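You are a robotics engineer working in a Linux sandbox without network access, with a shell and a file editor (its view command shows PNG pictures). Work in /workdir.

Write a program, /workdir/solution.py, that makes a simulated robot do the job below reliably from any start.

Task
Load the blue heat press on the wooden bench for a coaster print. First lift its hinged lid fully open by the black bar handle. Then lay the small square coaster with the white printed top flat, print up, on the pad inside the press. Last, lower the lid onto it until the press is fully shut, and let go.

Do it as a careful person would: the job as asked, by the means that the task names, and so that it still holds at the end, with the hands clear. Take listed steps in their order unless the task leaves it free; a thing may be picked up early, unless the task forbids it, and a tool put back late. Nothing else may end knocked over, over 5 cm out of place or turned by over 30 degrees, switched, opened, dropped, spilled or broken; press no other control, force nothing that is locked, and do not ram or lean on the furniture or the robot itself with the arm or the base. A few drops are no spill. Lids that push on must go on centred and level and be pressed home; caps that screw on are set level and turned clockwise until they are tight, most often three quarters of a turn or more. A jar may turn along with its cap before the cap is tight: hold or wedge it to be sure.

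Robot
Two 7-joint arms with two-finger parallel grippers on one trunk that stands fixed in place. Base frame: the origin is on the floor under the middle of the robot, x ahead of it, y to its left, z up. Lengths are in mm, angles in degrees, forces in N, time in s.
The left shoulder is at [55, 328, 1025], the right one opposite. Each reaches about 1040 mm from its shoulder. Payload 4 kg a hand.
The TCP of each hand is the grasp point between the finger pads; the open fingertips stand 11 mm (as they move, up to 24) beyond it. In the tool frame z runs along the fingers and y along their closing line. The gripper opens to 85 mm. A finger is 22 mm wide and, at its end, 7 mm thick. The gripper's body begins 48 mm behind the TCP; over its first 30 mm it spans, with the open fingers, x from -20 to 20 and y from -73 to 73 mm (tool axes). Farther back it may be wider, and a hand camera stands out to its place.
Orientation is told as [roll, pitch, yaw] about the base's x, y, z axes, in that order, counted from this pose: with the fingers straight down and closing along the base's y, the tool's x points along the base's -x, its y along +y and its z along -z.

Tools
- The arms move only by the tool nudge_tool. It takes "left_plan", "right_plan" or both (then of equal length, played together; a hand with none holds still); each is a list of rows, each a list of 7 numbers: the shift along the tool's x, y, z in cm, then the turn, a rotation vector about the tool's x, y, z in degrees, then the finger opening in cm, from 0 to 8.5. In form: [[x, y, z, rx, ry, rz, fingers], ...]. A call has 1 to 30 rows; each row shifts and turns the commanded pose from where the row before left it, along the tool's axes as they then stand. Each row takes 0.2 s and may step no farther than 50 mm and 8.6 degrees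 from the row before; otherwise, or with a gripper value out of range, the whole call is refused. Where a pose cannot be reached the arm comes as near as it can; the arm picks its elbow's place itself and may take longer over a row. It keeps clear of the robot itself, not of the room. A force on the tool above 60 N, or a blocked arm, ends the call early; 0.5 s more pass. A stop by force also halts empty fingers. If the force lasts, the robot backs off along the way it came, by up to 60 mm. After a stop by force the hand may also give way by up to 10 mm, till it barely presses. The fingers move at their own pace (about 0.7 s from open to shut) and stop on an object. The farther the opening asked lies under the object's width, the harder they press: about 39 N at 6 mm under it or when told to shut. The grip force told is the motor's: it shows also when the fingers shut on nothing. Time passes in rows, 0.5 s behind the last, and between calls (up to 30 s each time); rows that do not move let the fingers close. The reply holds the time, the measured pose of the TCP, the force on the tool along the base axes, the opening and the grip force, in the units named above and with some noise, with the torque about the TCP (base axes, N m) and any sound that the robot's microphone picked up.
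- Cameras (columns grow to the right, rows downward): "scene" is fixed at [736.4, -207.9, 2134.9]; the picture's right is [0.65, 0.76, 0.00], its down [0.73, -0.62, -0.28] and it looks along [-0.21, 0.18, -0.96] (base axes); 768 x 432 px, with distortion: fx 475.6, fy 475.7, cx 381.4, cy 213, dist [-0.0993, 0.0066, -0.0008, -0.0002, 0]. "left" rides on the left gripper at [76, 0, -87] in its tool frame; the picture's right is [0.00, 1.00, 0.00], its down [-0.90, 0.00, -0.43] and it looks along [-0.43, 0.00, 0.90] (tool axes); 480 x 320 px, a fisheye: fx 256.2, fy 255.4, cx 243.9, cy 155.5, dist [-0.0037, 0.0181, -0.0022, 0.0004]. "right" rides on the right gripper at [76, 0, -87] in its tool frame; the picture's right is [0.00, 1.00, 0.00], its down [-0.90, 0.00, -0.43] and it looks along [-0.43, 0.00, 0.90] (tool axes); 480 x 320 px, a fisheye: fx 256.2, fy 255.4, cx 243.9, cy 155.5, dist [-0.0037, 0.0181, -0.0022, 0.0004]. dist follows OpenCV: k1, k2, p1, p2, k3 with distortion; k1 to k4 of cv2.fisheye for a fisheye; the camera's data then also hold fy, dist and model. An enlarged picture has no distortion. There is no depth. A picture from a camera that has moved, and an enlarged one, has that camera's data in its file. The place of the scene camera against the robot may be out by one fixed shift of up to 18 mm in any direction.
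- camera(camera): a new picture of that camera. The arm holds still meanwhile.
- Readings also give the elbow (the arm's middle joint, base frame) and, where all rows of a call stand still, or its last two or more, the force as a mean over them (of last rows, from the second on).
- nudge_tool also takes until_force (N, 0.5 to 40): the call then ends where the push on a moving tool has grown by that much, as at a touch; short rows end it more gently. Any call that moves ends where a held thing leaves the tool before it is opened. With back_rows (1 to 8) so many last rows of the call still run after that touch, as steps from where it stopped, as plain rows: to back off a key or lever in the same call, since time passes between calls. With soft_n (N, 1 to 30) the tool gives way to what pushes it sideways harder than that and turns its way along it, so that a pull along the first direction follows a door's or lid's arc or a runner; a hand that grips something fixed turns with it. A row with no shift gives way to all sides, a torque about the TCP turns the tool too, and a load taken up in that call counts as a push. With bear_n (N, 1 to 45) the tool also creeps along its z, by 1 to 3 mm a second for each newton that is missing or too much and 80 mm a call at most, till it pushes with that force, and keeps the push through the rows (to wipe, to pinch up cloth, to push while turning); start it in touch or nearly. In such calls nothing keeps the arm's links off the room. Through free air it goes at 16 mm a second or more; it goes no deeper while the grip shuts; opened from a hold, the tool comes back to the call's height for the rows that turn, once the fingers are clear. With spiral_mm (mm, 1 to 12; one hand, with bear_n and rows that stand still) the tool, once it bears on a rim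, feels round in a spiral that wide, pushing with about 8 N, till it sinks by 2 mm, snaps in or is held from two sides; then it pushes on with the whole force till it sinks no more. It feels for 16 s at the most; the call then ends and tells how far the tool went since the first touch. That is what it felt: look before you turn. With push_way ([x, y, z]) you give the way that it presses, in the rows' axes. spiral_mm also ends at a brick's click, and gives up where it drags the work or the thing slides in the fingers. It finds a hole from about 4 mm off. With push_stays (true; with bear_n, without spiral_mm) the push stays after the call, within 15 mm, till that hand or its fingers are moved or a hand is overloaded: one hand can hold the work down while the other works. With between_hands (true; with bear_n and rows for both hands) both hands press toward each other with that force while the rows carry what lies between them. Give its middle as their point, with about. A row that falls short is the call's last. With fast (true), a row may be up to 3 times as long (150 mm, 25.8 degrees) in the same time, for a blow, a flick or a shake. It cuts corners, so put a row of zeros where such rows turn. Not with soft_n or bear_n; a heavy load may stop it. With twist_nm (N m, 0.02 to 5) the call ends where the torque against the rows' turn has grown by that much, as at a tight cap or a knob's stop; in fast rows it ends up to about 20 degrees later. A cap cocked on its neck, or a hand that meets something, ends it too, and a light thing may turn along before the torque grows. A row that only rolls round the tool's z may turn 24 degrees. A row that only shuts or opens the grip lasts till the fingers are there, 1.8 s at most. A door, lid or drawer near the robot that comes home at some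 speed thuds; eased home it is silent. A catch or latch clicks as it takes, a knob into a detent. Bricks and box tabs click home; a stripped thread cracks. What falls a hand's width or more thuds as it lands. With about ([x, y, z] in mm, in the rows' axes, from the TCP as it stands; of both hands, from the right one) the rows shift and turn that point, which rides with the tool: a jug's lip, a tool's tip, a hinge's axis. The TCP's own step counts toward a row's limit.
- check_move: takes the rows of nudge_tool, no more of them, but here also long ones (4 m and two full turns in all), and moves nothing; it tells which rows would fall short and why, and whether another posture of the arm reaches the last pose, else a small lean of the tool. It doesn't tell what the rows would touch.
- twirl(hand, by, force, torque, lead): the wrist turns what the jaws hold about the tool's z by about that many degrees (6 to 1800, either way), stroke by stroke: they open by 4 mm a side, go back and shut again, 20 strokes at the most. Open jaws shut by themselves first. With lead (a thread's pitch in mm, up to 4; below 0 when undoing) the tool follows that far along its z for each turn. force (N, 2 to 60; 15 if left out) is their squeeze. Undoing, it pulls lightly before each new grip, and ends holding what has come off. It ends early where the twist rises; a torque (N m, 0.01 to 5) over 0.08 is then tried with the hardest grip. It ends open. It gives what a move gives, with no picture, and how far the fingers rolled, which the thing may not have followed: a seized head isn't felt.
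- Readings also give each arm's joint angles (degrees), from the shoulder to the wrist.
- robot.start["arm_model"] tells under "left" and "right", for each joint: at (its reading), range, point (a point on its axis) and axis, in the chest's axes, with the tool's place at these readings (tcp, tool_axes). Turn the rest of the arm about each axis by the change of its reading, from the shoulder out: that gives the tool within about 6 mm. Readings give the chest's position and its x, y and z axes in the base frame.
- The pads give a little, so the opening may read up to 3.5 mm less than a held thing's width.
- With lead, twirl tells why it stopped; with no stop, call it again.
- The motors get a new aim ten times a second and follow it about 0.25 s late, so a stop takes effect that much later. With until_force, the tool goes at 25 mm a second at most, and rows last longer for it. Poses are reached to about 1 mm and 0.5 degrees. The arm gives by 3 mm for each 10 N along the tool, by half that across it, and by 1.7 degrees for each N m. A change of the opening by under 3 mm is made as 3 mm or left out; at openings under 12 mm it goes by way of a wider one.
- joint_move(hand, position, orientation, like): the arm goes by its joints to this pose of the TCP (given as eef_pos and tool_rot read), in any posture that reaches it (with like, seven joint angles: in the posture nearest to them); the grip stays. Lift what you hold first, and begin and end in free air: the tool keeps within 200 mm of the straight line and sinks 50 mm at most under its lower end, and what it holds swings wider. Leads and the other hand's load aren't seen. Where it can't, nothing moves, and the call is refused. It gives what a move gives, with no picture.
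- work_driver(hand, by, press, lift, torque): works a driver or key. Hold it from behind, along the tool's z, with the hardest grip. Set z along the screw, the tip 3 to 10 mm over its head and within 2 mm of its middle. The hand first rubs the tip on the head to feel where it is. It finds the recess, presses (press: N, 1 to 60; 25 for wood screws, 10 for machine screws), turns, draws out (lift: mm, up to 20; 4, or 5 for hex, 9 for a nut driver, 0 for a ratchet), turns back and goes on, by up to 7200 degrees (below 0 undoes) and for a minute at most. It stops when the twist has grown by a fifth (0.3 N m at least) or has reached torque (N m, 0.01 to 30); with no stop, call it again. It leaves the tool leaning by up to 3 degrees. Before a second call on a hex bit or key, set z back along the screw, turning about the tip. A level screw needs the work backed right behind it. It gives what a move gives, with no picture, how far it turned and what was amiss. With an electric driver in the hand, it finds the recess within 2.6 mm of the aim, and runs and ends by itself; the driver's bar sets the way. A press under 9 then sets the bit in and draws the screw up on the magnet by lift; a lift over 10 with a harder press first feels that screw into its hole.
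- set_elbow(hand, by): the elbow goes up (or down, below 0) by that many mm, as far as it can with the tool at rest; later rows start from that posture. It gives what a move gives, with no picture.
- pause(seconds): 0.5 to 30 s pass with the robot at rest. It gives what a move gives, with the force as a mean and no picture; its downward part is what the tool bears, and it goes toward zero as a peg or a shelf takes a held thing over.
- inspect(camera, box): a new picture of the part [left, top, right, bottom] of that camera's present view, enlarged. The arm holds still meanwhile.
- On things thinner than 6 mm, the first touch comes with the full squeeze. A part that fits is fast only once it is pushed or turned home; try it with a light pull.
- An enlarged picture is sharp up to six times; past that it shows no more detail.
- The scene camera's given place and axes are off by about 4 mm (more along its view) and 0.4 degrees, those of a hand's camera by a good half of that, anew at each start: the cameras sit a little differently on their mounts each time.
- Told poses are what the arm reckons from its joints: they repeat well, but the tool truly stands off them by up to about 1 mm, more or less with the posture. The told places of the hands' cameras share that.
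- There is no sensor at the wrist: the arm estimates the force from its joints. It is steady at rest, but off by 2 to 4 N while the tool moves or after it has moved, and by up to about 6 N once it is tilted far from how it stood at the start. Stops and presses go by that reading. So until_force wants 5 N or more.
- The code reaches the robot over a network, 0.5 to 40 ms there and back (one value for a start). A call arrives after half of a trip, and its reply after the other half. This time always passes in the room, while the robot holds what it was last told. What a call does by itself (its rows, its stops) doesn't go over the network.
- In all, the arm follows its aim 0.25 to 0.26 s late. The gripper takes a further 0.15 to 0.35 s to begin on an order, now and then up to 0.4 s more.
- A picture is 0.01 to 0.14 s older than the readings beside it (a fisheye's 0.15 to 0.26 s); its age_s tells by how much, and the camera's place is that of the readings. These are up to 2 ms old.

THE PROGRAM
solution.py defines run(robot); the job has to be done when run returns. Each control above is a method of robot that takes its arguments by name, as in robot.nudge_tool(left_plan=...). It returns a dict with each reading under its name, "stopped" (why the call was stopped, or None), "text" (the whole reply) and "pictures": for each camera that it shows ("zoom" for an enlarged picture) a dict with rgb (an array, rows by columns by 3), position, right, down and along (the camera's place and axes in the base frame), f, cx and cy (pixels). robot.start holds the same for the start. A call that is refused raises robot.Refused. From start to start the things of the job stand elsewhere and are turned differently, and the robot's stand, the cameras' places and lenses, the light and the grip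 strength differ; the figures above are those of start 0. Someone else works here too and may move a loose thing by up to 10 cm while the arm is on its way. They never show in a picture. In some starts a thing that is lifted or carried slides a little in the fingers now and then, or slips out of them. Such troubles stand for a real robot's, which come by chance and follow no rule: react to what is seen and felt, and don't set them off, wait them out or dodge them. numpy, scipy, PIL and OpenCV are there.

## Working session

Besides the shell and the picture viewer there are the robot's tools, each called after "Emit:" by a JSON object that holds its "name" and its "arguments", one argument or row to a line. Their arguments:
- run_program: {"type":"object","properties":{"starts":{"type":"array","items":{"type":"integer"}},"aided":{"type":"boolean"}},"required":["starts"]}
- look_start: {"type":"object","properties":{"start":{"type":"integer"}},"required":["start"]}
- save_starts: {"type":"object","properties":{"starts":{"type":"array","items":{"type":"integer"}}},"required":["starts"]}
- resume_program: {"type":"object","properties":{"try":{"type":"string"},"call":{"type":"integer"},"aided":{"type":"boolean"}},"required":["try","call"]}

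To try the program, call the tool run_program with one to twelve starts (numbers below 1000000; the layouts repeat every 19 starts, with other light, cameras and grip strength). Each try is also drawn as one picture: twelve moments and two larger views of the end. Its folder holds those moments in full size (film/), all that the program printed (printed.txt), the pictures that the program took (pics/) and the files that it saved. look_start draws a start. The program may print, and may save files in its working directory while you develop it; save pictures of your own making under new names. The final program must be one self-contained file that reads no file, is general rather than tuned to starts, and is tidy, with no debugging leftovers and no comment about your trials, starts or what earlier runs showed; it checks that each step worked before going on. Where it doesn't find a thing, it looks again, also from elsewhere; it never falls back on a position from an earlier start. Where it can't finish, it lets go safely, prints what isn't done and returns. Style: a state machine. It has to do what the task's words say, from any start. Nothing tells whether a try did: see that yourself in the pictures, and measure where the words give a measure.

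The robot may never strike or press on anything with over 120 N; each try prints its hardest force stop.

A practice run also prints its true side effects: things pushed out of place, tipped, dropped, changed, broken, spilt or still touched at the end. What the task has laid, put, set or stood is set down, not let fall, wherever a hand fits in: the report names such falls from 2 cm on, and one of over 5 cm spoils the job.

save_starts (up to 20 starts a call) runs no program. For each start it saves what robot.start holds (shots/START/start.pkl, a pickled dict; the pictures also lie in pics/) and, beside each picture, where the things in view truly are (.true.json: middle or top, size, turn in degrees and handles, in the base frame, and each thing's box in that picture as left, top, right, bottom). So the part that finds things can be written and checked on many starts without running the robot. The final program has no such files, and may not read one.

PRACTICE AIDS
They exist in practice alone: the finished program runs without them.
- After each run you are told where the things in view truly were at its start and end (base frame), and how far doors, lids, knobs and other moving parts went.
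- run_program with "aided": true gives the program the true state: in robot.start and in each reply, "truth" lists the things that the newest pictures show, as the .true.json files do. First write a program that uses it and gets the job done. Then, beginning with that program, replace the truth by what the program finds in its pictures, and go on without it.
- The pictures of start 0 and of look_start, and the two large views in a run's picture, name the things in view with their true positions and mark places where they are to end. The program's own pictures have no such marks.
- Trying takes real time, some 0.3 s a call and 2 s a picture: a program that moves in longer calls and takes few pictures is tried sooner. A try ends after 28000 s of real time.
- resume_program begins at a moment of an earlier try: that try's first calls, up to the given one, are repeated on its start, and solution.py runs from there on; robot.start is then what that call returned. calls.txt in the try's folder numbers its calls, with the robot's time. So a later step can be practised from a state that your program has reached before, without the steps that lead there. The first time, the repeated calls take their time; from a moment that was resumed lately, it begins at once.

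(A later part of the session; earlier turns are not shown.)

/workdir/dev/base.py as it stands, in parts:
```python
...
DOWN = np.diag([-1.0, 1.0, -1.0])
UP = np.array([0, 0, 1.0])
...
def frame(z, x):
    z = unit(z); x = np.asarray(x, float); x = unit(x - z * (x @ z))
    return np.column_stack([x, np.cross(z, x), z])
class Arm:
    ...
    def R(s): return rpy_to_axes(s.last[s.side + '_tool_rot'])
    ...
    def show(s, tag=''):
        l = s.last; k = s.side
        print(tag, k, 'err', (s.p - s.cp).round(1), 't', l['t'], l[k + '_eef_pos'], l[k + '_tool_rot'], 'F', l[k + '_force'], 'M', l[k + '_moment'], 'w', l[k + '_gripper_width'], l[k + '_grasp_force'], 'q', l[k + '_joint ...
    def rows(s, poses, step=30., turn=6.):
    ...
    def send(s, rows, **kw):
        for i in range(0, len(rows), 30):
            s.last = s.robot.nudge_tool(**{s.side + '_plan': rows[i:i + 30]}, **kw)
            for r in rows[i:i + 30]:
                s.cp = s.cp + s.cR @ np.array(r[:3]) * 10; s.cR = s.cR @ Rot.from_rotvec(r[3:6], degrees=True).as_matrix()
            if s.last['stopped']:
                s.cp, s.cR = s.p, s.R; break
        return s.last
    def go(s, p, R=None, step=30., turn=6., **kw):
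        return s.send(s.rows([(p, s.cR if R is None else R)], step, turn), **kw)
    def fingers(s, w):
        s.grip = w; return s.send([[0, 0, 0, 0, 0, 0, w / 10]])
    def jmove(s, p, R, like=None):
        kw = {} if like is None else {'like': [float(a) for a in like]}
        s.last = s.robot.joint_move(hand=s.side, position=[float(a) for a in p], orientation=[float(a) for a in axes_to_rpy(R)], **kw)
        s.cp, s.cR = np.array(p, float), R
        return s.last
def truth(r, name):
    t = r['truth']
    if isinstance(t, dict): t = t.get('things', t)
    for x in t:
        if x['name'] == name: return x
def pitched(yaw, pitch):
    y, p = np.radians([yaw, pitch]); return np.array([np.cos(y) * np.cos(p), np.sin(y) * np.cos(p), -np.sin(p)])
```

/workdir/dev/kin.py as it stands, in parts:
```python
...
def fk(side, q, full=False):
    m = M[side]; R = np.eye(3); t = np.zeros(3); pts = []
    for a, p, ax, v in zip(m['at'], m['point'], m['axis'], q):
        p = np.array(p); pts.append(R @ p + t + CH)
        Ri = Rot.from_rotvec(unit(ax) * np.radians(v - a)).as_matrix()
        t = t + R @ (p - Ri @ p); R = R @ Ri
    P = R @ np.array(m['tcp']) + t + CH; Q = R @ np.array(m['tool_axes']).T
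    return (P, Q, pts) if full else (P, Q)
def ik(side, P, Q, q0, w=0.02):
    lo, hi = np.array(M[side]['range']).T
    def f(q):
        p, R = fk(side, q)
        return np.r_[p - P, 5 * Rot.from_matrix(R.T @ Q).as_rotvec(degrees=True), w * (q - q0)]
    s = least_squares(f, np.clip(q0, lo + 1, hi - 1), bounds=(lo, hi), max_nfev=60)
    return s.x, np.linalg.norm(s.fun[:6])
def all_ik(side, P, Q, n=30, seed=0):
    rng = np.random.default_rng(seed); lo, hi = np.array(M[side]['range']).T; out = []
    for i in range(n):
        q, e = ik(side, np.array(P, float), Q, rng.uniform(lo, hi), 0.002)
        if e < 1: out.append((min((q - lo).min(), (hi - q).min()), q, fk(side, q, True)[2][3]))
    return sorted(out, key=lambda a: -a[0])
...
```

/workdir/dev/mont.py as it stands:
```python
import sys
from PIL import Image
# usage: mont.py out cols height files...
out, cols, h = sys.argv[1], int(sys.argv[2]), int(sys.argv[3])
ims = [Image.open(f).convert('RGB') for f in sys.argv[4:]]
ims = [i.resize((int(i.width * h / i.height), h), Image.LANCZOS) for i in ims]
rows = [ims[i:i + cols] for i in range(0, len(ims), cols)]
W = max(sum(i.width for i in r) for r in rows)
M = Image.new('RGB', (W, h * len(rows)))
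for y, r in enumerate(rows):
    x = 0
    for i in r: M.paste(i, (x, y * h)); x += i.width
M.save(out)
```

```bash
cd /workdir; cat runs/005_start4/printed.txt | cut -c1-330 | head -16
```

```text
pre right err [-0.5 -0.2 -0.5] t 7.7 [423.2, -290.2, 1162.2] [45.8, 40.4, -122.2] F [-0.9, -1.1, -0.7] M [-0.06, -0.39, -0.18] w 85.2 0.1 q [5.9, -28.4, -6.8, 130.6, 22.4, 22.1, 10.1] stop None
lifted right err [-2.6 -0.3 -0.3] t 17.1 [716.4, -290.3, 1360.2] [45.6, 40.2, -122.1] F [-7.2, -0.5, -6.2] M [-0.44, -0.46, -0.04] w 65.2 3.0 q [7.6, 13.1, 3.1, 60.0, 4.3, 49.4, 34.5] stop None
clear right err [-0.1  0.5  0.5] t 20.4 [642.6, -289.5, 1408.7] [46.1, 40.6, -122.0] F [-0.1, -0.2, -1.5] M [-0.13, -0.34, -0.32] w 76.5 0.0 q [9.1, 4.6, 2.6, 61.5, 6.5, 56.0, 32.8] stop None
back right err [-1.1 -0.2  0.2] t 22.6 [418.9, -350.2, 1400.2] [46.1, 40.7, -122.0] F [-0.3, -0.7, -2.8] M [-0.31, -0.6, -0.21] w 76.5 0.0 q [7.8, -25.3, 6.3, 85.1, 3.6, 61.7, 39.5] stop None
watch right err [-0.8  0.6  0.7] t 25.1 [419.2, -299.4, 1200.7] [-16.1, 31.5, 171.0] F [-1.6, -0.1, -1.0] M [0.06, -0.35, -0.34] w 76.5 0.0 q [-0.9, -16.6, 5.2, 101.8, -14.8, 63.5, 4.8] stop None
[{'name': 'heat press lid', 'centre': [693.0, -250.0, 1217.0], 'handles': [[714.0, -250.0, 1359.0]], 'moves': 'turns', 'axis': [0.0, 1.0, 0.0], 'pivot': [820.0, -250.0, 1050.0], 'now': 59.6, 'shut_open': [0.0, 60.0]}, {'name': 'wood coaster', 'centre': [487.0, 34.0, 902.0], 'size': [100.0, 100.0, 5.0], 'yaw': 81.0, 'tilt': 0, 'f
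   coaster {'centre': [487.0, 34.0, 902.0], 'yaw': 81.0, 'tilt': 0}
over left err [-0.5  1.8 -1.4] t 28.2 [486.5, 35.8, 1098.6] [-0.1, -0.3, -0.2] F [1.0, -0.3, 0.8] M [-0.11, -0.02, -0.04] w 40.4 0.1 q [-116.6, -54.0, -77.6, 57.2, -63.3, 117.4, -175.3] stop None
   coaster {'centre': [487.0, 34.0, 902.0], 'yaw': 81.0, 'tilt': 0}
low left err [0.3 0.1 0.2] t 29.9 [487.3, 34.1, 945.2] [-0.1, 0.1, -0.2] F [0.2, 0.4, 0.8] M [-0.11, 0.17, 0.01] w 40.4 0.0 q [-110.7, -64.1, -83.9, 78.2, -65.5, 100.7, -167.2] stop None
   coaster {'centre': [487.0, 34.0, 902.0], 'yaw': 81.0, 'tilt': 0}
touch left err [0. 0. 0.] t 33.0 [487.2, 34.2, 927.3] [-0.1, 0.1, -0.2] F [-0.8, -0.8, 1.5] M [-0.12, -0.11, -0.24] w 40.8 0.5 q [-110.5, -65.5, -84.6, 80.0, -66.6, 99.0, -166.4] stop stopped in row 12 (left hand): the force on the tool changed by as much as was asked; the commanded pose now lies on the row's line, as far along 
still left err [0.1 0.  0. ] t 34.9 [487.3, 34.2, 927.3] [-0.1, 0.0, -0.1] F [-0.5, -0.9, 0.9] M [-0.12, -0.13, -0.23] w 40.4 0.0 q [-110.5, -65.5, -84.6, 80.0, -66.6, 99.0, -166.4] stop None
drag left err [-1.2 -0.1  0.6] t 42.4 [448.8, 279.9, 926.9] [-0.1, -0.3, -33.8] F [1.4, -0.2, 1.4] M [0.04, 0.1, -0.12] w 40.4 0.1 q [-124.7, -52.1, -86.3, 105.7, -52.8, 83.4, -96.8] stop None
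   coaster {'centre': [484.0, 43.0, 902.0], 'yaw': 79.0, 'tilt': 0}
drag left err [-0.   0.3  1.2] t 45.1 [365.0, 280.3, 927.5] [0.0, -0.3, -33.7] F [1.4, -0.2, 1.0] M [-0.04, 0.37, -0.07] w 40.4 0.0 q [-113.8, -48.4, -77.3, 119.6, -48.2, 79.3, -92.1] stop None
```

```bash
cd /workdir; cat runs/005_start4/calls.txt | head -14; cd dev; python3 -c "
from kin import *
np.set_printoptions(precision=0,suppress=True,linewidth=200)
q,e=ik('left',np.array([450,300,1130.]),DOWN,np.array([-20,15,0,90,0,75,-150.]));print(q,e,fk('left',q,True)[2][3])
q,e=ik('left',np.array([450,300,1130.]),DOWN,np.array([-20,15,0,90,0,75,150.]));print(q,e)
q,e=ik('left',np.array([450,300,1130.]),DOWN,np.array([-40,25,-40,90,0,75,-150.]));print(q,e,fk('left',q,True)[2][3])
zt=pitched(-58,0); G=frame(zt,np.cross(zt,UP))
for P in [(290,370,1100),(290,370,902),(322,312,902),(422,312,902)]:
  print(P)
  for m,q,e in all_ik('left',P,G,30)[:5]: print('   ',round(m),q,e)
"
cat > e5.py <<'EOF'
def run(robot):
    L, Rr = Arm(robot, 'left'), Arm(robot, 'right')
    pv = np.array([820., -250, 1050]); edge = 350; py = -250
    def coaster(cam='left'):
        c = truth(robot.camera(camera=cam), 'wood coaster'); print('   coaster', c and {k: c[k] for k in ('centre', 'yaw', 'tilt')}); return c
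    c = coaster('scene'); P = np.array(c['centre'])
    L.jmove([450, 300, 1130], DOWN, [-30, 20, -30, 90, 0, 75, -150]); L.show('home')
    L.grip = 40
    L.go([P[0], P[1], 1100], DOWN); L.show('over'); coaster()
    L.go([P[0], P[1], 945], DOWN); L.show('low'); coaster()
    L.go([P[0], P[1], 915], DOWN, step=2, until_force=6); L.show('touch')
    zc = L.cp[2] - 3
    L.go([P[0], P[1], zc]); L.show('press')
    turn = ((-58 + 15 - c['yaw']) + 45) % 90 - 45
    R1 = Rot.from_euler('z', turn, degrees=True).as_matrix() @ DOWN
    L.go([edge + 100, 280, zc], R1, step=10, turn=3); L.show('drag'); coaster()
    L.go([edge + 15, 280, zc], R1, step=8, turn=3); L.show('drag'); coaster()
    L.go(L.cp + [0, 0, 10], step=5); L.go(L.cp + [0, 0, 120], DOWN); L.show('up'); c = coaster(); P = np.array(c['centre'])
    zt = pitched(-58, 0); G = frame(zt, np.cross(zt, UP))
    g = np.array([P[0], P[1], 902.5]) - (28 + 22) * zt + 20 * G[:, 0]; print(g)
    L.grip = 30
    L.send(L.rows([(g - 70 * zt + [0, 0, 200], G)], 30, 8)); L.show('turned')
    L.go(g - 70 * zt, G); L.show('pre'); coaster()
    L.go(g, G, step=10, until_force=8); L.show('in'); coaster()
    L.fingers(0); L.show('shut'); coaster()
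    L.go(L.cp + [0, 0, 20], step=10); L.show('lift'); coaster('scene')
EOF
cat base.py e5.py > ../solution.py
```

```text
1 1.2 s nudge_tool
2 7.7 s nudge_tool
3 9.6 s nudge_tool
4 10.7 s nudge_tool
5 17.1 s nudge_tool
6 19.0 s nudge_tool
7 20.4 s nudge_tool
8 22.6 s nudge_tool
9 25.1 s nudge_tool
10 25.2 s camera
11 25.2 s camera
12 28.2 s nudge_tool
13 28.2 s camera
14 29.9 s nudge_tool
[  38.   12.   44.   80.   -8.   91. -175.] 0.04683752775828404 [ 136.  279. 1436.]
[ -7.  11. -14.  79.   3.  90. 173.] 0.003502073795522317
[  38.   12.   44.   80.   -8.   91. -175.] 0.0752257161262673 [ 136.  279. 1436.]
(290, 370, 1100)
    15 [-121.   49.  -65.  130.  141.  -74.   44.] [-110.  595. 1304.]
    13 [  76.  -32.  150.  132.  -42.   94. -114.] [  23.  546. 1384.]
    12 [ 60. -41. 125. 133. 140. -81.  53.] [ -63.  574. 1345.]
    12 [  59. -100.   64.  133.   12.   52.  146.] [-148.  689.  957.]
    12 [ 56. -47. 116. 133. 142. -75.  46.] [-100.  590. 1315.]
(290, 370, 902)
    17 [-80.  64.  -3. 128. 136. -79.  97.] [ 120.  704. 1208.]
    16 [ 80. -68. 158. 129. -32.  66. -99.] [  13.  717. 1183.]
    15 [ 71. -74. 144. 130. 157. -58.  66.] [ -58.  717. 1143.]
    15 [  71.  -74.  145.  130.  -23.   58. -113.] [ -58.  717. 1143.]
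    15 [  67.  -77.  140.  130.  -19.   56. -120.] [ -82.  714. 1124.]
(322, 312, 902)
    9 [ 133.  -72. -148.  136.  -53.  103.  -54.] [ 345.  613. 1152.]
    8 [-60.  67.  10. 137. 123. -85. 115.] [ 250.  668. 1188.]
    8 [-59.  67.  12. 137. -57.  86. -64.] [ 257.  665. 1187.]
    8 [ 89. -71. 159. 137. -44.  57. -87.] [  73.  727. 1163.]
    8 [ 86. -73. 155. 137. -42.  54. -90.] [  53.  731. 1154.]
(422, 312, 902)
    17 [-51.  64.   0. 128. 109. -87. 101.] [ 295.  626. 1210.]
    17 [-54.  64.  -3. 128. -71.  83. -80.] [ 279.  639. 1209.]
    16 [103. -70. 153. 129. -59.  60. -90.] [ 169.  709. 1172.]
    16 [ 97. -75. 143. 129. -54.  51. -97.] [ 123.  730. 1139.]
    16 [ 85. -88. 125. 129. 149. -33.  59.] [  39.  750. 1044.]
```

Emit:
{"name": "resume_program", "arguments": {
  "try": "runs/005_start4",
  "call": 11,
  "aided": true
}}

```text
start 4: the program ran to its end; ended at 62 s after 24 calls; force stops 0; side effects: coaster is still touched; picture: runs/006_start4/film.png
truly, at the start (base frame, mm): heat press lid middle [612.0, -250.0, 1024.0], turned to -0.0 degrees (shut 0.0, open 60.0); wood coaster middle [487.0, 34.0, 902.0], turned 81.0 degrees; steel tumbler middle [460.0, 400.0, 965.0], turned 0.0 degrees; heat press power switch middle [403.0, -130.0, 948.0], turned to -20.0 degrees (shut -20.0, open 20.0); heat press middle [650.0, -250.0, 975.0], turned -90.0 degrees; tumbler press power switch middle [663.0, 445.0, 959.0], turned to -20.0 degrees (shut -20.0, open 20.0); steel tumbler middle [460.0, 700.0, 965.0], turned 0.0 degrees; tumbler press middle [740.0, 532.0, 975.0], turned -90.0 degrees
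truly, at the end (base frame, mm): heat press lid middle [693.0, -250.0, 1217.0], turned to 59.6 degrees (shut 0.0, open 60.0); wood coaster middle [358.0, 269.0, 923.0], turned 49.0 degrees; heat press pad top [600.0, -250.0, 992.0], turned -90.0 degrees; steel tumbler middle [460.0, 400.0, 965.0], turned 0.0 degrees; heat press power switch middle [403.0, -130.0, 948.0], turned to -20.0 degrees (shut -20.0, open 20.0); heat press middle [650.0, -250.0, 975.0], turned -90.0 degrees; tumbler press power switch middle [663.0, 445.0, 959.0], turned to -20.0 degrees (shut -20.0, open 20.0); resin cabinet top drawer middle [551.0, 600.0, 743.0], slid to 0.0 (shut 0.0, open 380.0); steel tumbler middle [460.0, 700.0, 965.0], turned 0.0 degrees
truly, parts that move: heat press lid turns from 0 (shut) to 60 (open) degrees: -0 at the start, -0 to 60 on the way, 59.6 at the end; heat press power switch turns from -20 (shut) to 20 (open) degrees: -20 at the start, -20 to -20 on the way, -20 at the end; tumbler press power switch turns from -20 (shut) to 20 (open) degrees: -20 at the start, -20 to -20 on the way, -20 at the end; tumbler press clamp turns from 0 (shut) to 100 (open) degrees: 100 at the start, 100 to 100 on the way, 100 at the end; resin cabinet top drawer slides from 0 (shut) to 380 (open) mm: 0 at the start, 0 to 0 on the way, 0 at the end
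-0.1, 2.8] M [-0.16, 0.32, 0.03] w 40.8 0.0 q [73.2, 65.5, 96.8, 83.4, -66.3, 98.9, -166.5] stop stopped in row 12 (left hand): the force on the tool changed by as much as was asked; the commanded pose now lies on the row's line, as far along as the tool got
press left err [0.5 0.3 3. ] t 40.5 [487.5, 34.3, 926.7] [-0.2, -0.2, 0.0] F [2.6, -1.0, 7.5] M [-0.14, 0.31, 0.06] w 40.8 0.5 q [73.3, 65.5, 96.8, 83.6, -66.3, 98.6, -166.4] stop None
drag left err [-0.1 -1.7  3.1] t 46.0 [449.9, 278.3, 926.8] [-0.1, -0.1, -33.9] F [2.1, -2.8, 7.6] M [-0.12, 0.2, -0.12] w 40.8 0.6 q [59.3, 51.6, 95.4, 108.5, -52.0, 82.9, -97.6] stop None
   coaster {'centre': [443.0, 267.0, 902.0], 'yaw': 49.0, 'tilt': 0}
drag left err [1.6 0.1 3.4] t 48.8 [366.6, 280.1, 927.1] [0.2, -0.1, -33.8] F [4.1, -0.1, 8.3] M [-0.08, 0.09, -0.11] w 40.8 1.1 q [70.5, 48.1, 105.3, 122.4, -47.1, 78.7, -92.8] stop None
   coaster {'centre': [360.0, 270.0, 902.0], 'yaw': 49.0, 'tilt': 0}
up left err [-0.  -0.6  0.7] t 51.5 [365.0, 279.4, 1054.4] [0.4, 0.3, 0.0] F [0.6, -0.3, 0.2] M [0.0, 0.09, -0.36] w 40.4 0.1 q [71.7, 47.5, 122.3, 105.5, -38.9, 101.3, -127.9] stop None
   coaster {'centre': [358.0, 269.0, 902.0], 'yaw': 49.0, 'tilt': 0}
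[314.54307487 300.80401952 902.5       ]
turned left err [-0.2 -0.4  0.4] t 54.7 [277.2, 359.8, 1102.9] [-90.0, 0.1, 31.9] F [-0.3, 1.9, -3.5] M [-0.43, -0.12, -0.3] w 30.4 0.0 q [56.6, -40.9, 123.0, 134.7, -38.7, 81.3, -127.5] stop None
pre left err [-0.7 -0.7  0.7] t 56.6 [276.7, 359.5, 903.2] [-90.2, 0.1, 31.9] F [-1.3, 2.3, -3.3] M [-0.55, 0.12, -0.2] w 30.4 0.0 q [68.5, -74.7, 145.1, 131.8, -20.9, 56.8, -113.6] stop None
   coaster {'centre': [358.0, 269.0, 902.0], 'yaw': 49.0, 'tilt': 0}
in left err [-0.9  0.3  0.4] t 59.9 [313.6, 301.1, 902.9] [-89.9, 0.1, 31.8] F [0.1, 2.6, -3.7] M [-0.58, -0.1, -0.48] w 30.4 0.1 q [74.3, -81.6, 140.8, 139.7, -28.2, 39.8, -108.7] stop None
   coaster {'centre': [358.0, 269.0, 902.0], 'yaw': 49.0, 'tilt': 0}
shut left err [-1.   0.2  0.5] t 61.3 [313.5, 301.0, 903.0] [-89.9, 0.1, 31.8] F [0.0, 2.4, -3.7] M [-0.51, -0.06, -0.44] w 4.8 25.6 q [74.3, -81.6, 140.8, 139.8, -28.3, 39.7, -108.7] stop None
   coaster {'centre': [358.0, 269.0, 903.0], 'yaw': 49.0, 'tilt': 0}
lift left err [-0.9  0.2  1. ] t 62.3 [313.6, 301.0, 923.5] [-89.8, 0.2, 31.8] F [0.1, 2.1, -4.7] M [-0.44, -0.04, -0.5] w 4.8 25.1 q [73.8, -78.5, 138.3, 141.3, -30.2, 40.5, -109.9] stop None
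   coaster {'centre': [358.0, 269.0, 923.0], 'yaw': 49.0, 'tilt': 0}
```

```bash
cd /workdir; cat runs/006*/printed.txt | cut -c1-230 | head -12
```

```text
   coaster {'centre': [487.0, 34.0, 902.0], 'yaw': 81.0, 'tilt': 0}
home left err [-0.3 -0.5 -0.5] t 32.3 [449.7, 299.5, 1129.5] [0.0, 0.0, 0.1] F [-0.4, -1.5, 0.5] M [0.02, -0.05, -0.27] w 85.2 0.1 q [36.4, 11.6, 41.3, 80.5, -7.6, 90.7, -175.8] stop None
over left err [-0.5  1.  -1.8] t 35.0 [486.5, 35.0, 1098.2] [0.0, -0.1, -0.5] F [-0.3, -1.2, 0.9] M [0.03, -0.1, -0.27] w 40.4 0.1 q [67.2, 54.1, 104.2, 60.0, -62.6, 117.7, -175.2] stop None
   coaster {'centre': [487.0, 34.0, 902.0], 'yaw': 81.0, 'tilt': 0}
low left err [-0.1  0.1  0.3] t 36.8 [486.9, 34.1, 945.3] [-0.2, -0.1, 0.0] F [0.8, 0.1, 1.6] M [-0.01, 0.1, -0.17] w 40.4 0.0 q [73.0, 63.7, 97.1, 81.7, -64.8, 100.0, -167.5] stop None
   coaster {'centre': [487.0, 34.0, 902.0], 'yaw': 81.0, 'tilt': 0}
touch left err [0. 0. 0.] t 39.8 [487.5, 34.1, 926.7] [-0.1, -0.1, 0.0] F [1.0, -0.1, 2.8] M [-0.16, 0.32, 0.03] w 40.8 0.0 q [73.2, 65.5, 96.8, 83.4, -66.3, 98.9, -166.5] stop stopped in row 12 (left hand): the force on the tool 
press left err [0.5 0.3 3. ] t 40.5 [487.5, 34.3, 926.7] [-0.2, -0.2, 0.0] F [2.6, -1.0, 7.5] M [-0.14, 0.31, 0.06] w 40.8 0.5 q [73.3, 65.5, 96.8, 83.6, -66.3, 98.6, -166.4] stop None
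drag left err [-0.1 -1.7  3.1] t 46.0 [449.9, 278.3, 926.8] [-0.1, -0.1, -33.9] F [2.1, -2.8, 7.6] M [-0.12, 0.2, -0.12] w 40.8 0.6 q [59.3, 51.6, 95.4, 108.5, -52.0, 82.9, -97.6] stop None
   coaster {'centre': [443.0, 267.0, 902.0], 'yaw': 49.0, 'tilt': 0}
drag left err [1.6 0.1 3.4] t 48.8 [366.6, 280.1, 927.1] [0.2, -0.1, -33.8] F [4.1, -0.1, 8.3] M [-0.08, 0.09, -0.11] w 40.8 1.1 q [70.5, 48.1, 105.3, 122.4, -47.1, 78.7, -92.8] stop None
   coaster {'centre': [360.0, 270.0, 902.0], 'yaw': 49.0, 'tilt': 0}
```

```bash
cd /workdir; P=runs/006_start4/pics; ls $P/*.png; cat runs/006_start4/calls.txt | tail -3; python3 dev/mont.py /tmp/a.png 3 330 $(ls $P/*left.png | tail -8 | sed -n '1p;2p;4p;5p;7p;8p') runs/005_start4/pics/010_right.png $(ls $P/*scene.png | tail -1)
```

```text
runs/006_start4/pics/015_scene.png
runs/006_start4/pics/016_scene.png
runs/006_start4/pics/020_left.png
runs/006_start4/pics/022_left.png
runs/006_start4/pics/028_left.png
runs/006_start4/pics/030_left.png
runs/006_start4/pics/034_left.png
runs/006_start4/pics/038_left.png
runs/006_start4/pics/040_left.png
runs/006_start4/pics/042_left.png
runs/006_start4/pics/045_scene.png
33 61.3 s camera
34 62.3 s nudge_tool
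35 62.3 s cameraTraceback (most recent call last):
  File "/workdir/dev/mont.py", line 5, in <module>
    ims = [Image.open(f).convert('RGB') for f in sys.argv[4:]]
           ~~~~~~~~~~^^^
    fp = builtins.open(filename, "rb")
FileNotFoundError: [Errno 2] No such file or directory: 'runs/005_start4/pics/010_right.png'
```

View /tmp/a.png

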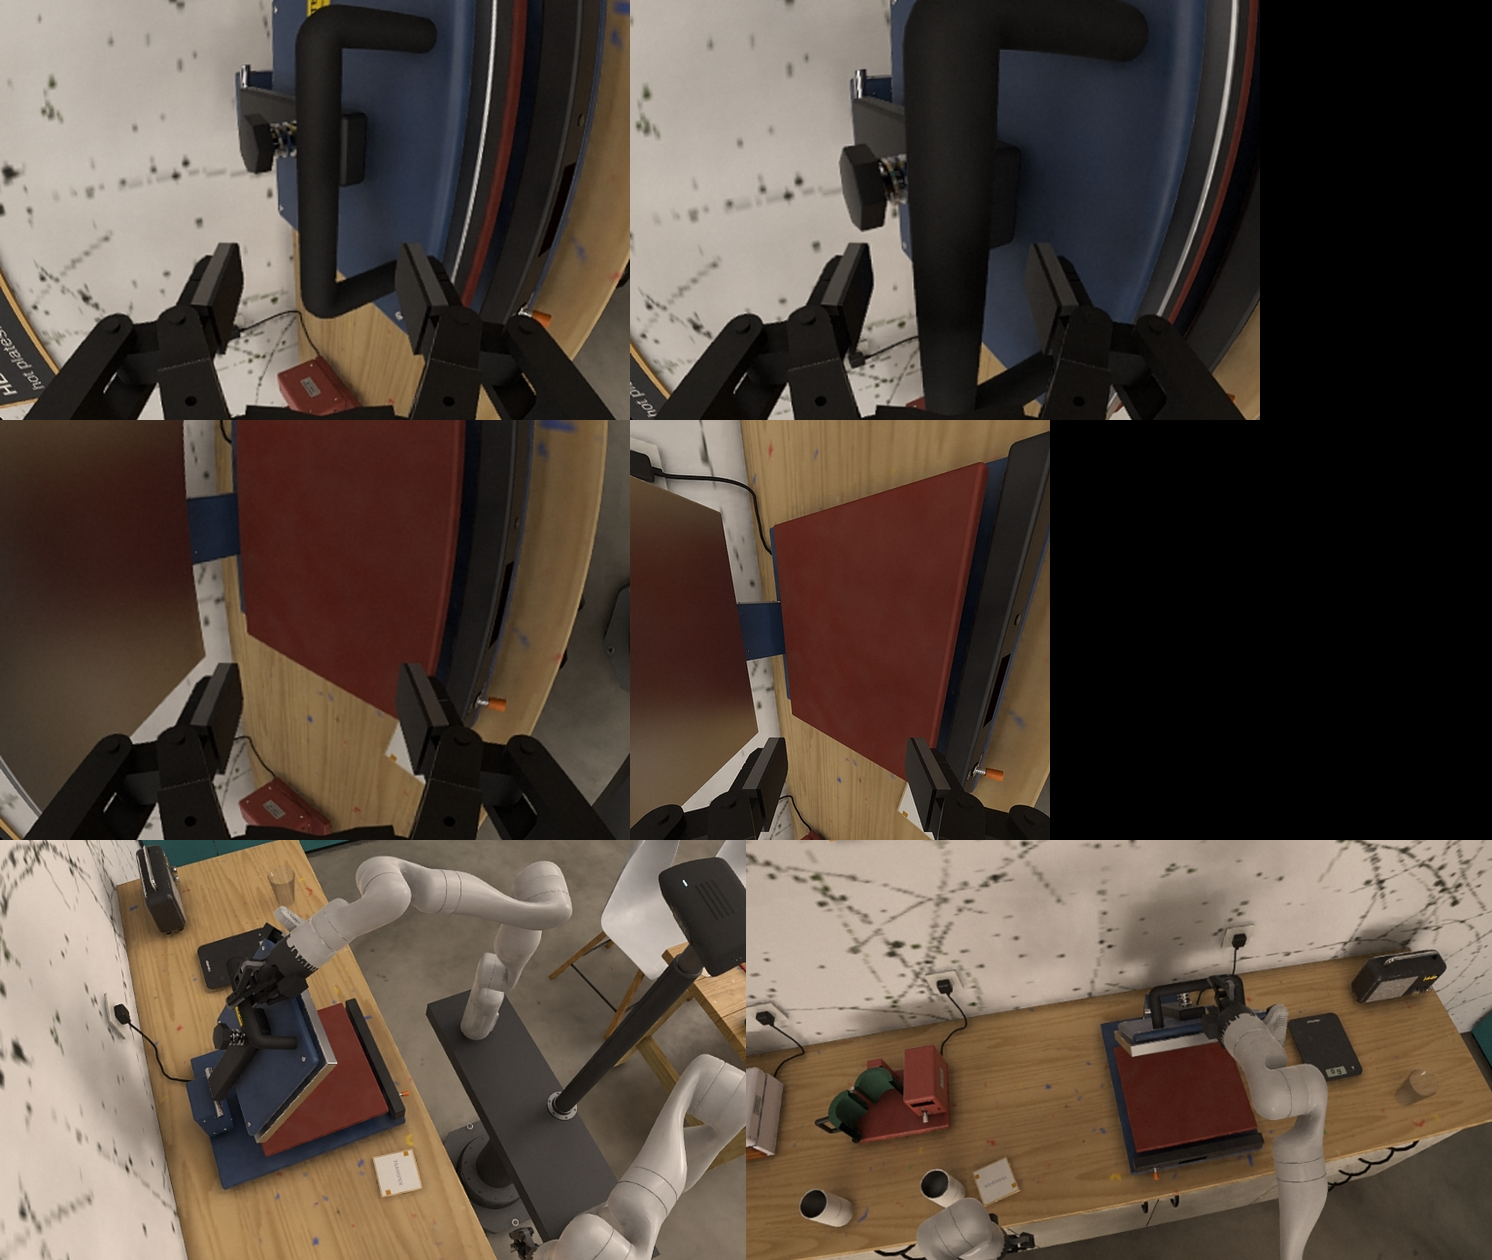

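```bash
cd /workdir; P=runs/006_start4/pics; python3 dev/mont.py /tmp/a.png 3 300 $(ls $P/*left.png | tail -8 | sed -n '1p;2p;4p;5p;8p') $(ls runs/005_start4/pics/*right.png | tail -1) $(ls $P/*scene.png | tail -1); python3 -c "
import pickle,ast
for l in open('/workdir/runs/005_start4/printed.txt'):
    if l.startswith('[{'):
        print([t for t in ast.literal_eval(l) if 'pad' in t['name']])
"
```

```text
[{'name': 'heat press pad', 'top': [600.0, -250.0, 992.0], 'size': [280.0, 240.0], 'yaw': -90.0}]
```

View /tmp/a.png

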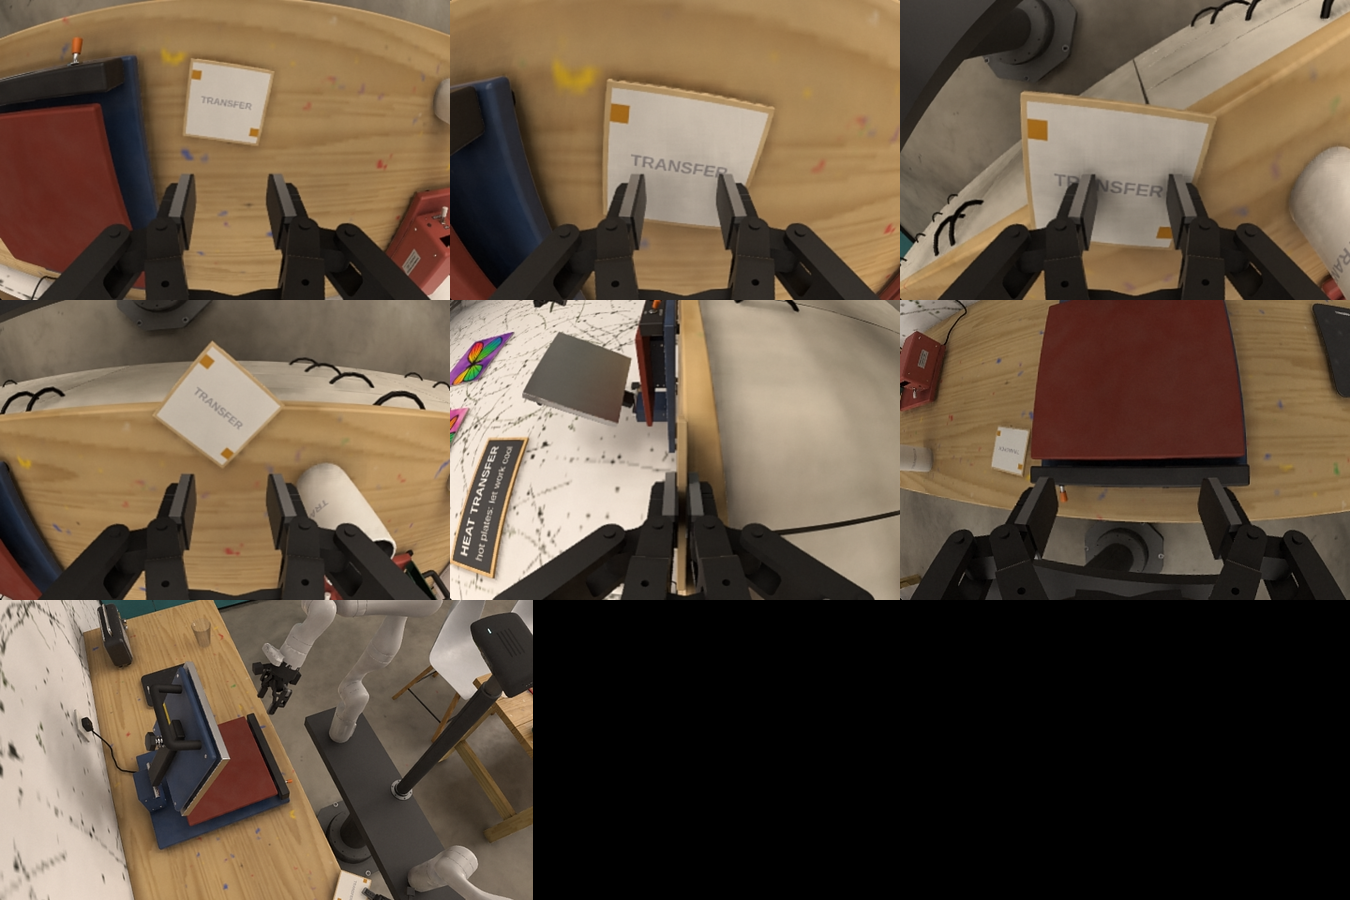

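```bash
cd /workdir/dev; cat > e6.py <<'EOF'
def run(robot):
    L, Rr = Arm(robot, 'left'), Arm(robot, 'right')
    pv = np.array([820., -250, 1050]); edge = 350; py = -250
    def coaster(cam='right'):
        c = truth(robot.camera(camera=cam), 'wood coaster'); print('   coaster', c and {k: c[k] for k in ('centre', 'yaw', 'tilt')}); return c
    L.grip = 0
    c = coaster(); off = L.R.T @ (np.array(c['centre']) - L.p); print(off)
    zt = pitched(-90, 0); G = frame(zt, np.cross(zt, UP))
    def tcp(P, R): return np.array(P) - R @ off
    L.go(L.cp + [30, -60, 0]); L.show('a')
    L.go(tcp([520, 80, 925], L.cR)); L.show('b'); coaster()
    L.go(tcp([520, 60, 1080], L.cR)); L.show('b2'); coaster()
    L.go(tcp([590, 0, 1030], G), G); L.show('c'); coaster()
    L.go(tcp([590, py + 160 - 18, 1005], G), G); L.show('d'); coaster()
    L.go(tcp([590, py + 160 - 18, 995], G), G, step=3); L.show('e'); coaster()
    L.fingers(22); L.show('open'); coaster()
    L.go(L.cp - 60 * zt, step=15); L.show('out'); c = coaster(); P = np.array(c['centre'])
    zt = pitched(-90, 45); H = frame(zt, UP)
    L.grip = 45
    L.go(L.cp + [0, 0, 80]); L.go(P + [0, 60, 90], H, turn=8); L.show('rolled'); coaster('left')
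    tip = 21 * zt - 11 * H[:, 0]
    L.go(P + [0, -10, 15] - tip); L.show('low')
    L.go(P + [0, -10, -8] - tip, step=2, until_force=6); L.show('touch'); print(L.p + tip)
    L.go(L.cp - [0, 0, 2.5]); L.show('press')
    L.go(L.cp + [0, -70, 0], step=8); L.show('drag'); coaster()
    L.go(L.cp + [0, -70, 0], step=8); L.show('drag'); coaster()
    L.go(L.cp + [0, 0, 10], step=5); L.go(L.cp + [0, 150, 50]); L.show('away'); coaster('left')
EOF
cat base.py e6.py > ../solution.py
```

```text
(no output)
```

Emit:
{"name": "resume_program", "arguments": {
  "try": "runs/006_start4",
  "call": 35,
  "aided": true
}}

```text
start 4: the program ran to its end; ended at 84 s after 29 calls; force stops 4, the hardest at 75 N; side effects: none; picture: runs/007_start4/film.png
truly, at the start (base frame, mm): heat press lid middle [612.0, -250.0, 1024.0], turned to -0.0 degrees (shut 0.0, open 60.0); wood coaster middle [487.0, 34.0, 902.0], turned 81.0 degrees; steel tumbler middle [460.0, 400.0, 965.0], turned 0.0 degrees; heat press power switch middle [403.0, -130.0, 948.0], turned to -20.0 degrees (shut -20.0, open 20.0); heat press middle [650.0, -250.0, 975.0], turned -90.0 degrees; tumbler press power switch middle [663.0, 445.0, 959.0], turned to -20.0 degrees (shut -20.0, open 20.0); steel tumbler middle [460.0, 700.0, 965.0], turned 0.0 degrees; tumbler press middle [740.0, 532.0, 975.0], turned -90.0 degrees
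truly, at the end (base frame, mm): heat press lid middle [693.0, -250.0, 1217.0], turned to 59.6 degrees (shut 0.0, open 60.0); wood coaster middle [395.0, 239.0, 902.0], turned 21.0 degrees; heat press pad top [600.0, -250.0, 992.0], turned -90.0 degrees; steel tumbler middle [460.0, 400.0, 965.0], turned 0.0 degrees; heat press power switch middle [403.0, -130.0, 948.0], turned to -20.0 degrees (shut -20.0, open 20.0); tumbler press power switch middle [663.0, 445.0, 959.0], turned to -20.0 degrees (shut -20.0, open 20.0); steel tumbler middle [460.0, 700.0, 965.0], turned 0.0 degrees; heat press middle [650.0, -250.0, 975.0], turned -90.0 degrees; resin cabinet top drawer middle [551.0, 600.0, 743.0], slid to 0.0 (shut 0.0, open 380.0); tumbler press middle [740.0, 532.0, 975.0], turned -90.0 degrees; tumbler press clamp middle [691.0, 648.0, 993.0], turned to 100.0 degrees (shut 0.0, open 100.0)
truly, parts that move: heat press lid turns from 0 (shut) to 60 (open) degrees: -0 at the start, -0 to 59.6 on the way, 59.6 at the end; heat press power switch turns from -20 (shut) to 20 (open) degrees: -20 at the start, -20 to -20 on the way, -20 at the end; tumbler press power switch turns from -20 (shut) to 20 (open) degrees: -20 at the start, -20 to -20 on the way, -20 at the end; tumbler press clamp turns from 0 (shut) to 100 (open) degrees: 100 at the start, 100 to 100 on the way, 100 at the end; resin cabinet top drawer slides from 0 (shut) to 380 (open) mm: 0 at the start, 0 to 0 on the way, 0 at the end
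are from after the stop); the commanded pose is now the measured one
   coaster {'centre': [400.0, 200.0, 921.0], 'yaw': 47.0, 'tilt': 4}
open left err [0.  0.5 1.4] t 73.0 [356.8, 233.2, 925.0] [-88.2, 2.8, 29.9] F [-1.1, 3.2, -0.3] M [-0.48, -0.08, -0.1] w 21.2 0.0 q [109.4, -67.7, 162.0, 146.2, -67.8, 58.2, -70.9] stop None
   coaster {'centre': [399.0, 200.0, 911.0], 'yaw': 47.0, 'tilt': 9}
out left err [  0.  -59.5   1.4] t 73.8 [356.8, 233.2, 925.0] [-88.2, 2.8, 29.9] F [-1.2, 3.1, -0.3] M [-0.47, -0.06, -0.09] w 21.2 0.1 q [109.4, -67.7, 162.0, 146.2, -67.8, 58.2, -70.9] stop None
   coaster {'centre': [399.0, 200.0, 911.0], 'yaw': 47.0, 'tilt': 9}
rolled left err [-41.2 -28.2 -66.3] t 75.7 [357.8, 231.8, 934.7] [-88.6, 2.1, 29.8] F [4.4, 4.8, 20.3] M [0.0, -0.34, -0.25] w 40.8 0.0 q [109.4, -66.4, 161.3, 146.8, -68.0, 58.8, -71.0] stop None
   coaster {'centre': [399.0, 200.0, 911.0], 'yaw': 47.0, 'tilt': 10}
low left err [-41.3  34.7 -13.9] t 76.5 [357.7, 231.8, 934.7] [-88.6, 2.1, 29.8] F [4.5, 4.8, 20.3] M [-0.01, -0.34, -0.25] w 40.8 0.1 q [109.4, -66.4, 161.3, 146.8, -68.0, 58.8, -71.0] stop None
touch left err [0. 0. 0.] t 77.5 [357.9, 232.2, 936.2] [-88.8, 2.0, 29.3] F [-1.4, 4.3, 2.6] M [-0.1, -0.03, -0.29] w 44.4 0.0 q [109.8, -65.7, 161.3, 146.3, -67.3, 59.5, -72.2] stop stopped in row 1 (left hand): the force on the tool changed by as much as was asked; the commanded pose now lies on the row's line, as far along as the tool got
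[357.9        225.12893219 913.572583  ]
press left err [0.  0.  2.5] t 78.5 [357.9, 232.2, 936.2] [-88.8, 2.1, 29.3] F [-1.7, 4.3, 2.6] M [-0.11, -0.02, -0.25] w 44.4 0.0 q [109.8, -65.8, 161.3, 146.2, -67.2, 59.5, -72.2] stop None
drag left err [ 0.  70.   2.5] t 79.4 [357.9, 232.2, 936.2] [-88.8, 2.1, 29.3] F [-1.7, 4.3, 2.6] M [-0.1, -0.03, -0.25] w 44.4 0.1 q [109.8, -65.8, 161.3, 146.2, -67.2, 59.5, -72.2] stop None
   coaster {'centre': [399.0, 200.0, 911.0], 'yaw': 46.0, 'tilt': 10}
drag left err [  0.  140.    2.5] t 80.4 [357.9, 232.2, 936.2] [-88.8, 2.1, 29.3] F [-1.7, 4.3, 2.5] M [-0.11, -0.03, -0.26] w 44.4 0.2 q [109.8, -65.8, 161.3, 146.2, -67.2, 59.5, -72.2] stop None
   coaster {'centre': [399.0, 200.0, 911.0], 'yaw': 46.0, 'tilt': 10}
away left err [ -1.8 139.8  -9.4] t 83.6 [356.1, 382.0, 984.3] [-88.4, 2.2, 29.8] F [1.0, 1.6, -3.8] M [-0.36, -0.03, -0.66] w 45.2 0.0 q [87.8, -54.1, 148.6, 126.0, -42.9, 73.6, -113.0] stop None
   coaster {'centre': [395.0, 239.0, 902.0], 'yaw': 21.0, 'tilt': 0}
```

```bash
cd /workdir; cat runs/007*/printed.txt | cut -c1-230 | head -18
```

```text
   coaster {'centre': [358.0, 269.0, 923.0], 'yaw': 49.0, 'tilt': 0}
[-20.78962859   0.35101066  50.54224109]
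a left err [-13.8  28.8  -0.9] t 63.5 [329.9, 269.8, 922.7] [-89.8, 0.1, 32.1] F [-0.2, 1.3, -4.1] M [-0.49, -0.08, -0.21] w 4.8 25.8 q [84.6, -76.9, 145.7, 145.0, -48.6, 40.2, -88.2] stop None
b left err [0. 0. 0.] t 65.7 [355.8, 244.8, 922.8] [-89.7, 0.4, 31.5] F [-1.3, 2.8, -3.0] M [-0.33, 0.21, -0.26] w 4.8 25.5 q [117.0, -66.9, 175.6, 145.1, -66.0, 71.4, -63.3] stop stopped in row 3 (left hand): the force on the too
   coaster {'centre': [400.0, 213.0, 922.0], 'yaw': 48.0, 'tilt': 1}
b2 left err [-119.3  152.1 -157.4] t 66.5 [356.6, 244.3, 923.4] [-88.9, 1.2, 31.8] F [-20.4, 8.4, -10.0] M [-0.15, 0.54, 0.11] w 4.8 25.4 q [117.9, -65.9, 176.4, 145.7, -66.7, 71.8, -64.0] stop None
   coaster {'centre': [401.0, 213.0, 922.0], 'yaw': 49.0, 'tilt': 2}
c left err [0. 0. 0.] t 67.4 [356.0, 243.9, 922.7] [-88.0, 2.1, 29.2] F [-6.7, 4.7, -3.1] M [-0.2, 0.09, -0.21] w 4.8 25.4 q [117.4, -63.9, 173.9, 143.9, -65.0, 70.0, -69.8] stop stopped in row 2 (left hand): the force on the tool
   coaster {'centre': [399.0, 210.0, 920.0], 'yaw': 46.0, 'tilt': 3}
d left err [0. 0. 0.] t 68.3 [356.7, 240.4, 922.1] [-88.0, 2.3, 30.2] F [-5.0, 3.1, -2.9] M [-0.33, 0.21, -0.1] w 4.8 25.4 q [116.3, -65.1, 172.6, 145.2, -66.6, 68.2, -68.0] stop stopped in row 2 (left hand): the force on the tool
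   coaster {'centre': [400.0, 207.0, 919.0], 'yaw': 47.0, 'tilt': 3}
e left err [0. 0. 0.] t 70.6 [356.8, 232.7, 923.6] [-88.0, 2.8, 30.3] F [-10.1, 3.8, -2.3] M [-0.27, 0.15, 0.04] w 4.8 25.7 q [108.8, -68.3, 161.5, 146.6, -68.5, 57.2, -70.0] stop stopped in row 8 (left hand): the force on the too
   coaster {'centre': [400.0, 200.0, 921.0], 'yaw': 47.0, 'tilt': 4}
open left err [0.  0.5 1.4] t 73.0 [356.8, 233.2, 925.0] [-88.2, 2.8, 29.9] F [-1.1, 3.2, -0.3] M [-0.48, -0.08, -0.1] w 21.2 0.0 q [109.4, -67.7, 162.0, 146.2, -67.8, 58.2, -70.9] stop None
   coaster {'centre': [399.0, 200.0, 911.0], 'yaw': 47.0, 'tilt': 9}
out left err [  0.  -59.5   1.4] t 73.8 [356.8, 233.2, 925.0] [-88.2, 2.8, 29.9] F [-1.2, 3.1, -0.3] M [-0.47, -0.06, -0.09] w 21.2 0.1 q [109.4, -67.7, 162.0, 146.2, -67.8, 58.2, -70.9] stop None
   coaster {'centre': [399.0, 200.0, 911.0], 'yaw': 47.0, 'tilt': 9}
rolled left err [-41.2 -28.2 -66.3] t 75.7 [357.8, 231.8, 934.7] [-88.6, 2.1, 29.8] F [4.4, 4.8, 20.3] M [0.0, -0.34, -0.25] w 40.8 0.0 q [109.4, -66.4, 161.3, 146.8, -68.0, 58.8, -71.0] stop None
```

```bash
cd /workdir/dev; python3 - <<'EOF'
s=open('e6.py').read()
a=s.index("    L.go(L.cp + [30, -60, 0])"); b=s.index("    L.go(tcp([590, 0, 1030]")
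s=s[:a]+"""    L.go(L.cp + [10, 30, 60]); L.show('a')
    L.go(L.cp + [50, 0, 120]); L.show('a2')
    L.go(tcp([590, 0, 1100], G), G); L.show('b'); coaster()
"""+s[b:]
s+="""    L.go(L.cp + [0, 0, 900]); print(L.last['text']); L.go(L.cp + [0, 0, -10]); L.show('x')
"""
open('e6.py','w').write(s)
EOF
cat base.py e6.py > ../solution.py
```

```text
(no output)
```

Emit:
{"name": "resume_program", "arguments": {
  "try": "runs/006_start4",
  "call": 35,
  "aided": true
}}

```text
start 4: the program ran to its end; ended at 93 s after 30 calls; force stops 0; side effects: none; picture: runs/008_start4/film.png
truly, at the start (base frame, mm): heat press lid middle [612.0, -250.0, 1024.0], turned to -0.0 degrees (shut 0.0, open 60.0); wood coaster middle [487.0, 34.0, 902.0], turned 81.0 degrees; steel tumbler middle [460.0, 400.0, 965.0], turned 0.0 degrees; heat press power switch middle [403.0, -130.0, 948.0], turned to -20.0 degrees (shut -20.0, open 20.0); heat press middle [650.0, -250.0, 975.0], turned -90.0 degrees; tumbler press power switch middle [663.0, 445.0, 959.0], turned to -20.0 degrees (shut -20.0, open 20.0); steel tumbler middle [460.0, 700.0, 965.0], turned 0.0 degrees; tumbler press middle [740.0, 532.0, 975.0], turned -90.0 degrees
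truly, at the end (base frame, mm): heat press lid middle [693.0, -250.0, 1217.0], turned to 59.6 degrees (shut 0.0, open 60.0); wood coaster middle [592.0, -106.0, 995.0], turned 17.0 degrees; heat press pad top [600.0, -250.0, 992.0], turned -90.0 degrees; heat press power switch middle [403.0, -130.0, 948.0], turned to -20.0 degrees (shut -20.0, open 20.0); heat press middle [650.0, -250.0, 975.0], turned -90.0 degrees
truly, parts that move: heat press lid turns from 0 (shut) to 60 (open) degrees: -0 at the start, -0 to 59.6 on the way, 59.6 at the end; heat press power switch turns from -20 (shut) to 20 (open) degrees: -20 at the start, -20 to -20 on the way, -20 at the end; tumbler press power switch turns from -20 (shut) to 20 (open) degrees: -20 at the start, -20 to -20 on the way, -20 at the end; resin cabinet top drawer slides from 0 (shut) to 380 (open) mm: 0 at the start, 0 to 0 on the way, 0 at the end
059.1] [-70.2, 31.0, 20.0] F [-1.8, 1.4, -3.2] M [-0.5, 0.09, -0.05] w 44.8 0.0 q [170.9, -42.8, 143.9, 94.3, -76.7, 42.2, -175.5] stop None
touch left err [10.9  3.  35.8] t 82.0 [602.9, -105.9, 1045.4] [-70.2, 31.0, 20.0] F [-1.8, -0.2, -3.2] M [-0.36, -0.15, -0.1] w 44.8 0.1 q [173.2, -45.7, 145.3, 90.9, -76.2, 41.9, -175.7] stop None
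[ 602.9        -112.97106781 1022.772583  ]
press left err [12.6  2.6 37.4] t 82.8 [604.6, -106.3, 1044.5] [-70.2, 31.0, 20.0] F [-2.0, -0.2, -2.8] M [-0.4, -0.03, -0.07] w 44.8 0.1 q [173.3, -46.0, 145.3, 90.5, -76.0, 41.9, -175.9] stop None
drag left err [-19.6  10.6  48. ] t 85.1 [572.4, -168.3, 1055.1] [-70.1, 31.0, 20.0] F [-0.5, 0.5, -3.7] M [-0.32, 0.04, -0.33] w 44.8 0.1 q [175.7, -47.1, 135.7, 92.1, -78.2, 30.1, -174.3] stop None
   coaster {'centre': [592.0, -106.0, 995.0], 'yaw': 17.0, 'tilt': 0}
drag left err [-52.4  20.   58.1] t 87.5 [539.6, -228.9, 1065.2] [-70.4, 30.6, 20.0] F [-1.1, 0.0, -3.3] M [-0.42, -0.03, -0.03] w 44.8 0.1 q [175.4, -55.4, 115.6, 92.3, -70.4, 9.5, -175.7] stop None
   coaster {'centre': [592.0, -106.0, 995.0], 'yaw': 17.0, 'tilt': 0}
away left err [-24.   28.6   9.3] t 90.3 [568.0, -70.3, 1076.4] [-70.5, 30.6, 20.0] F [-1.6, 0.8, -3.5] M [-0.5, 0.28, -0.01] w 44.8 0.0 q [167.4, -38.5, 143.9, 98.6, -77.7, 44.9, -174.7] stop None
   coaster {'centre': [592.0, -106.0, 995.0], 'yaw': 17.0, 'tilt': 0}
t: 91.8
left_eef_pos: [498.5, -24.2, 1131.4]
left_tool_rot: [-70.7, 30.4, 20.1]
left_force: [-1.1, 0.1, -3.8]
left_moment: [-0.73, 0.13, -0.24]
left_gripper_width: 44.8
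left_grasp_force: 0.1
left_joint angles: [175.4, -20.9, 166.6, 109.2, -84.2, 62.8, -175.6]
left_elbow: [210.0, 323.9, 1417.9]
left hand out of reach, approached as far as the arm can: row 4 (row 4: joint 1, 7 at its end (1 is at the shoulder); short by 21.0 mm and 1.0 degrees)
right_eef_pos: [419.4, -299.8, 1200.4]
right_tool_rot: [-15.9, 31.4, 171.2]
right_force: [-1.1, -0.8, -1.1]
right_moment: [-0.07, -0.28, -0.18]
right_gripper_width: 76.5
right_grasp_force: 0.0
right_joint angles: [-0.9, -16.5, 5.3, 101.7, -14.7, 63.6, 5.0]
right_elbow: [-59.2, -334.0, 1428.1]
left joints allow a turn about the tool's z of: [350.0, 0.0]
chest position: [-0.1, -0.0, 1024.8]
chest axes: [[1.0, 0.0001, 0.0], [-0.0001, 1.0, 0.0], [0.0, 0.0, 1.0]]
x left err [ -86.1   69.1 -831.5] t 92.6 [505.9, -29.8, 1125.6] [-70.7, 30.5, 19.9] F [-1.7, 0.1, -2.9] M [-0.45, -0.03, 0.0] w 44.8 0.1 q [175.7, -22.5, 165.9, 108.1, -84.4, 61.9, -175.2] stop None
```

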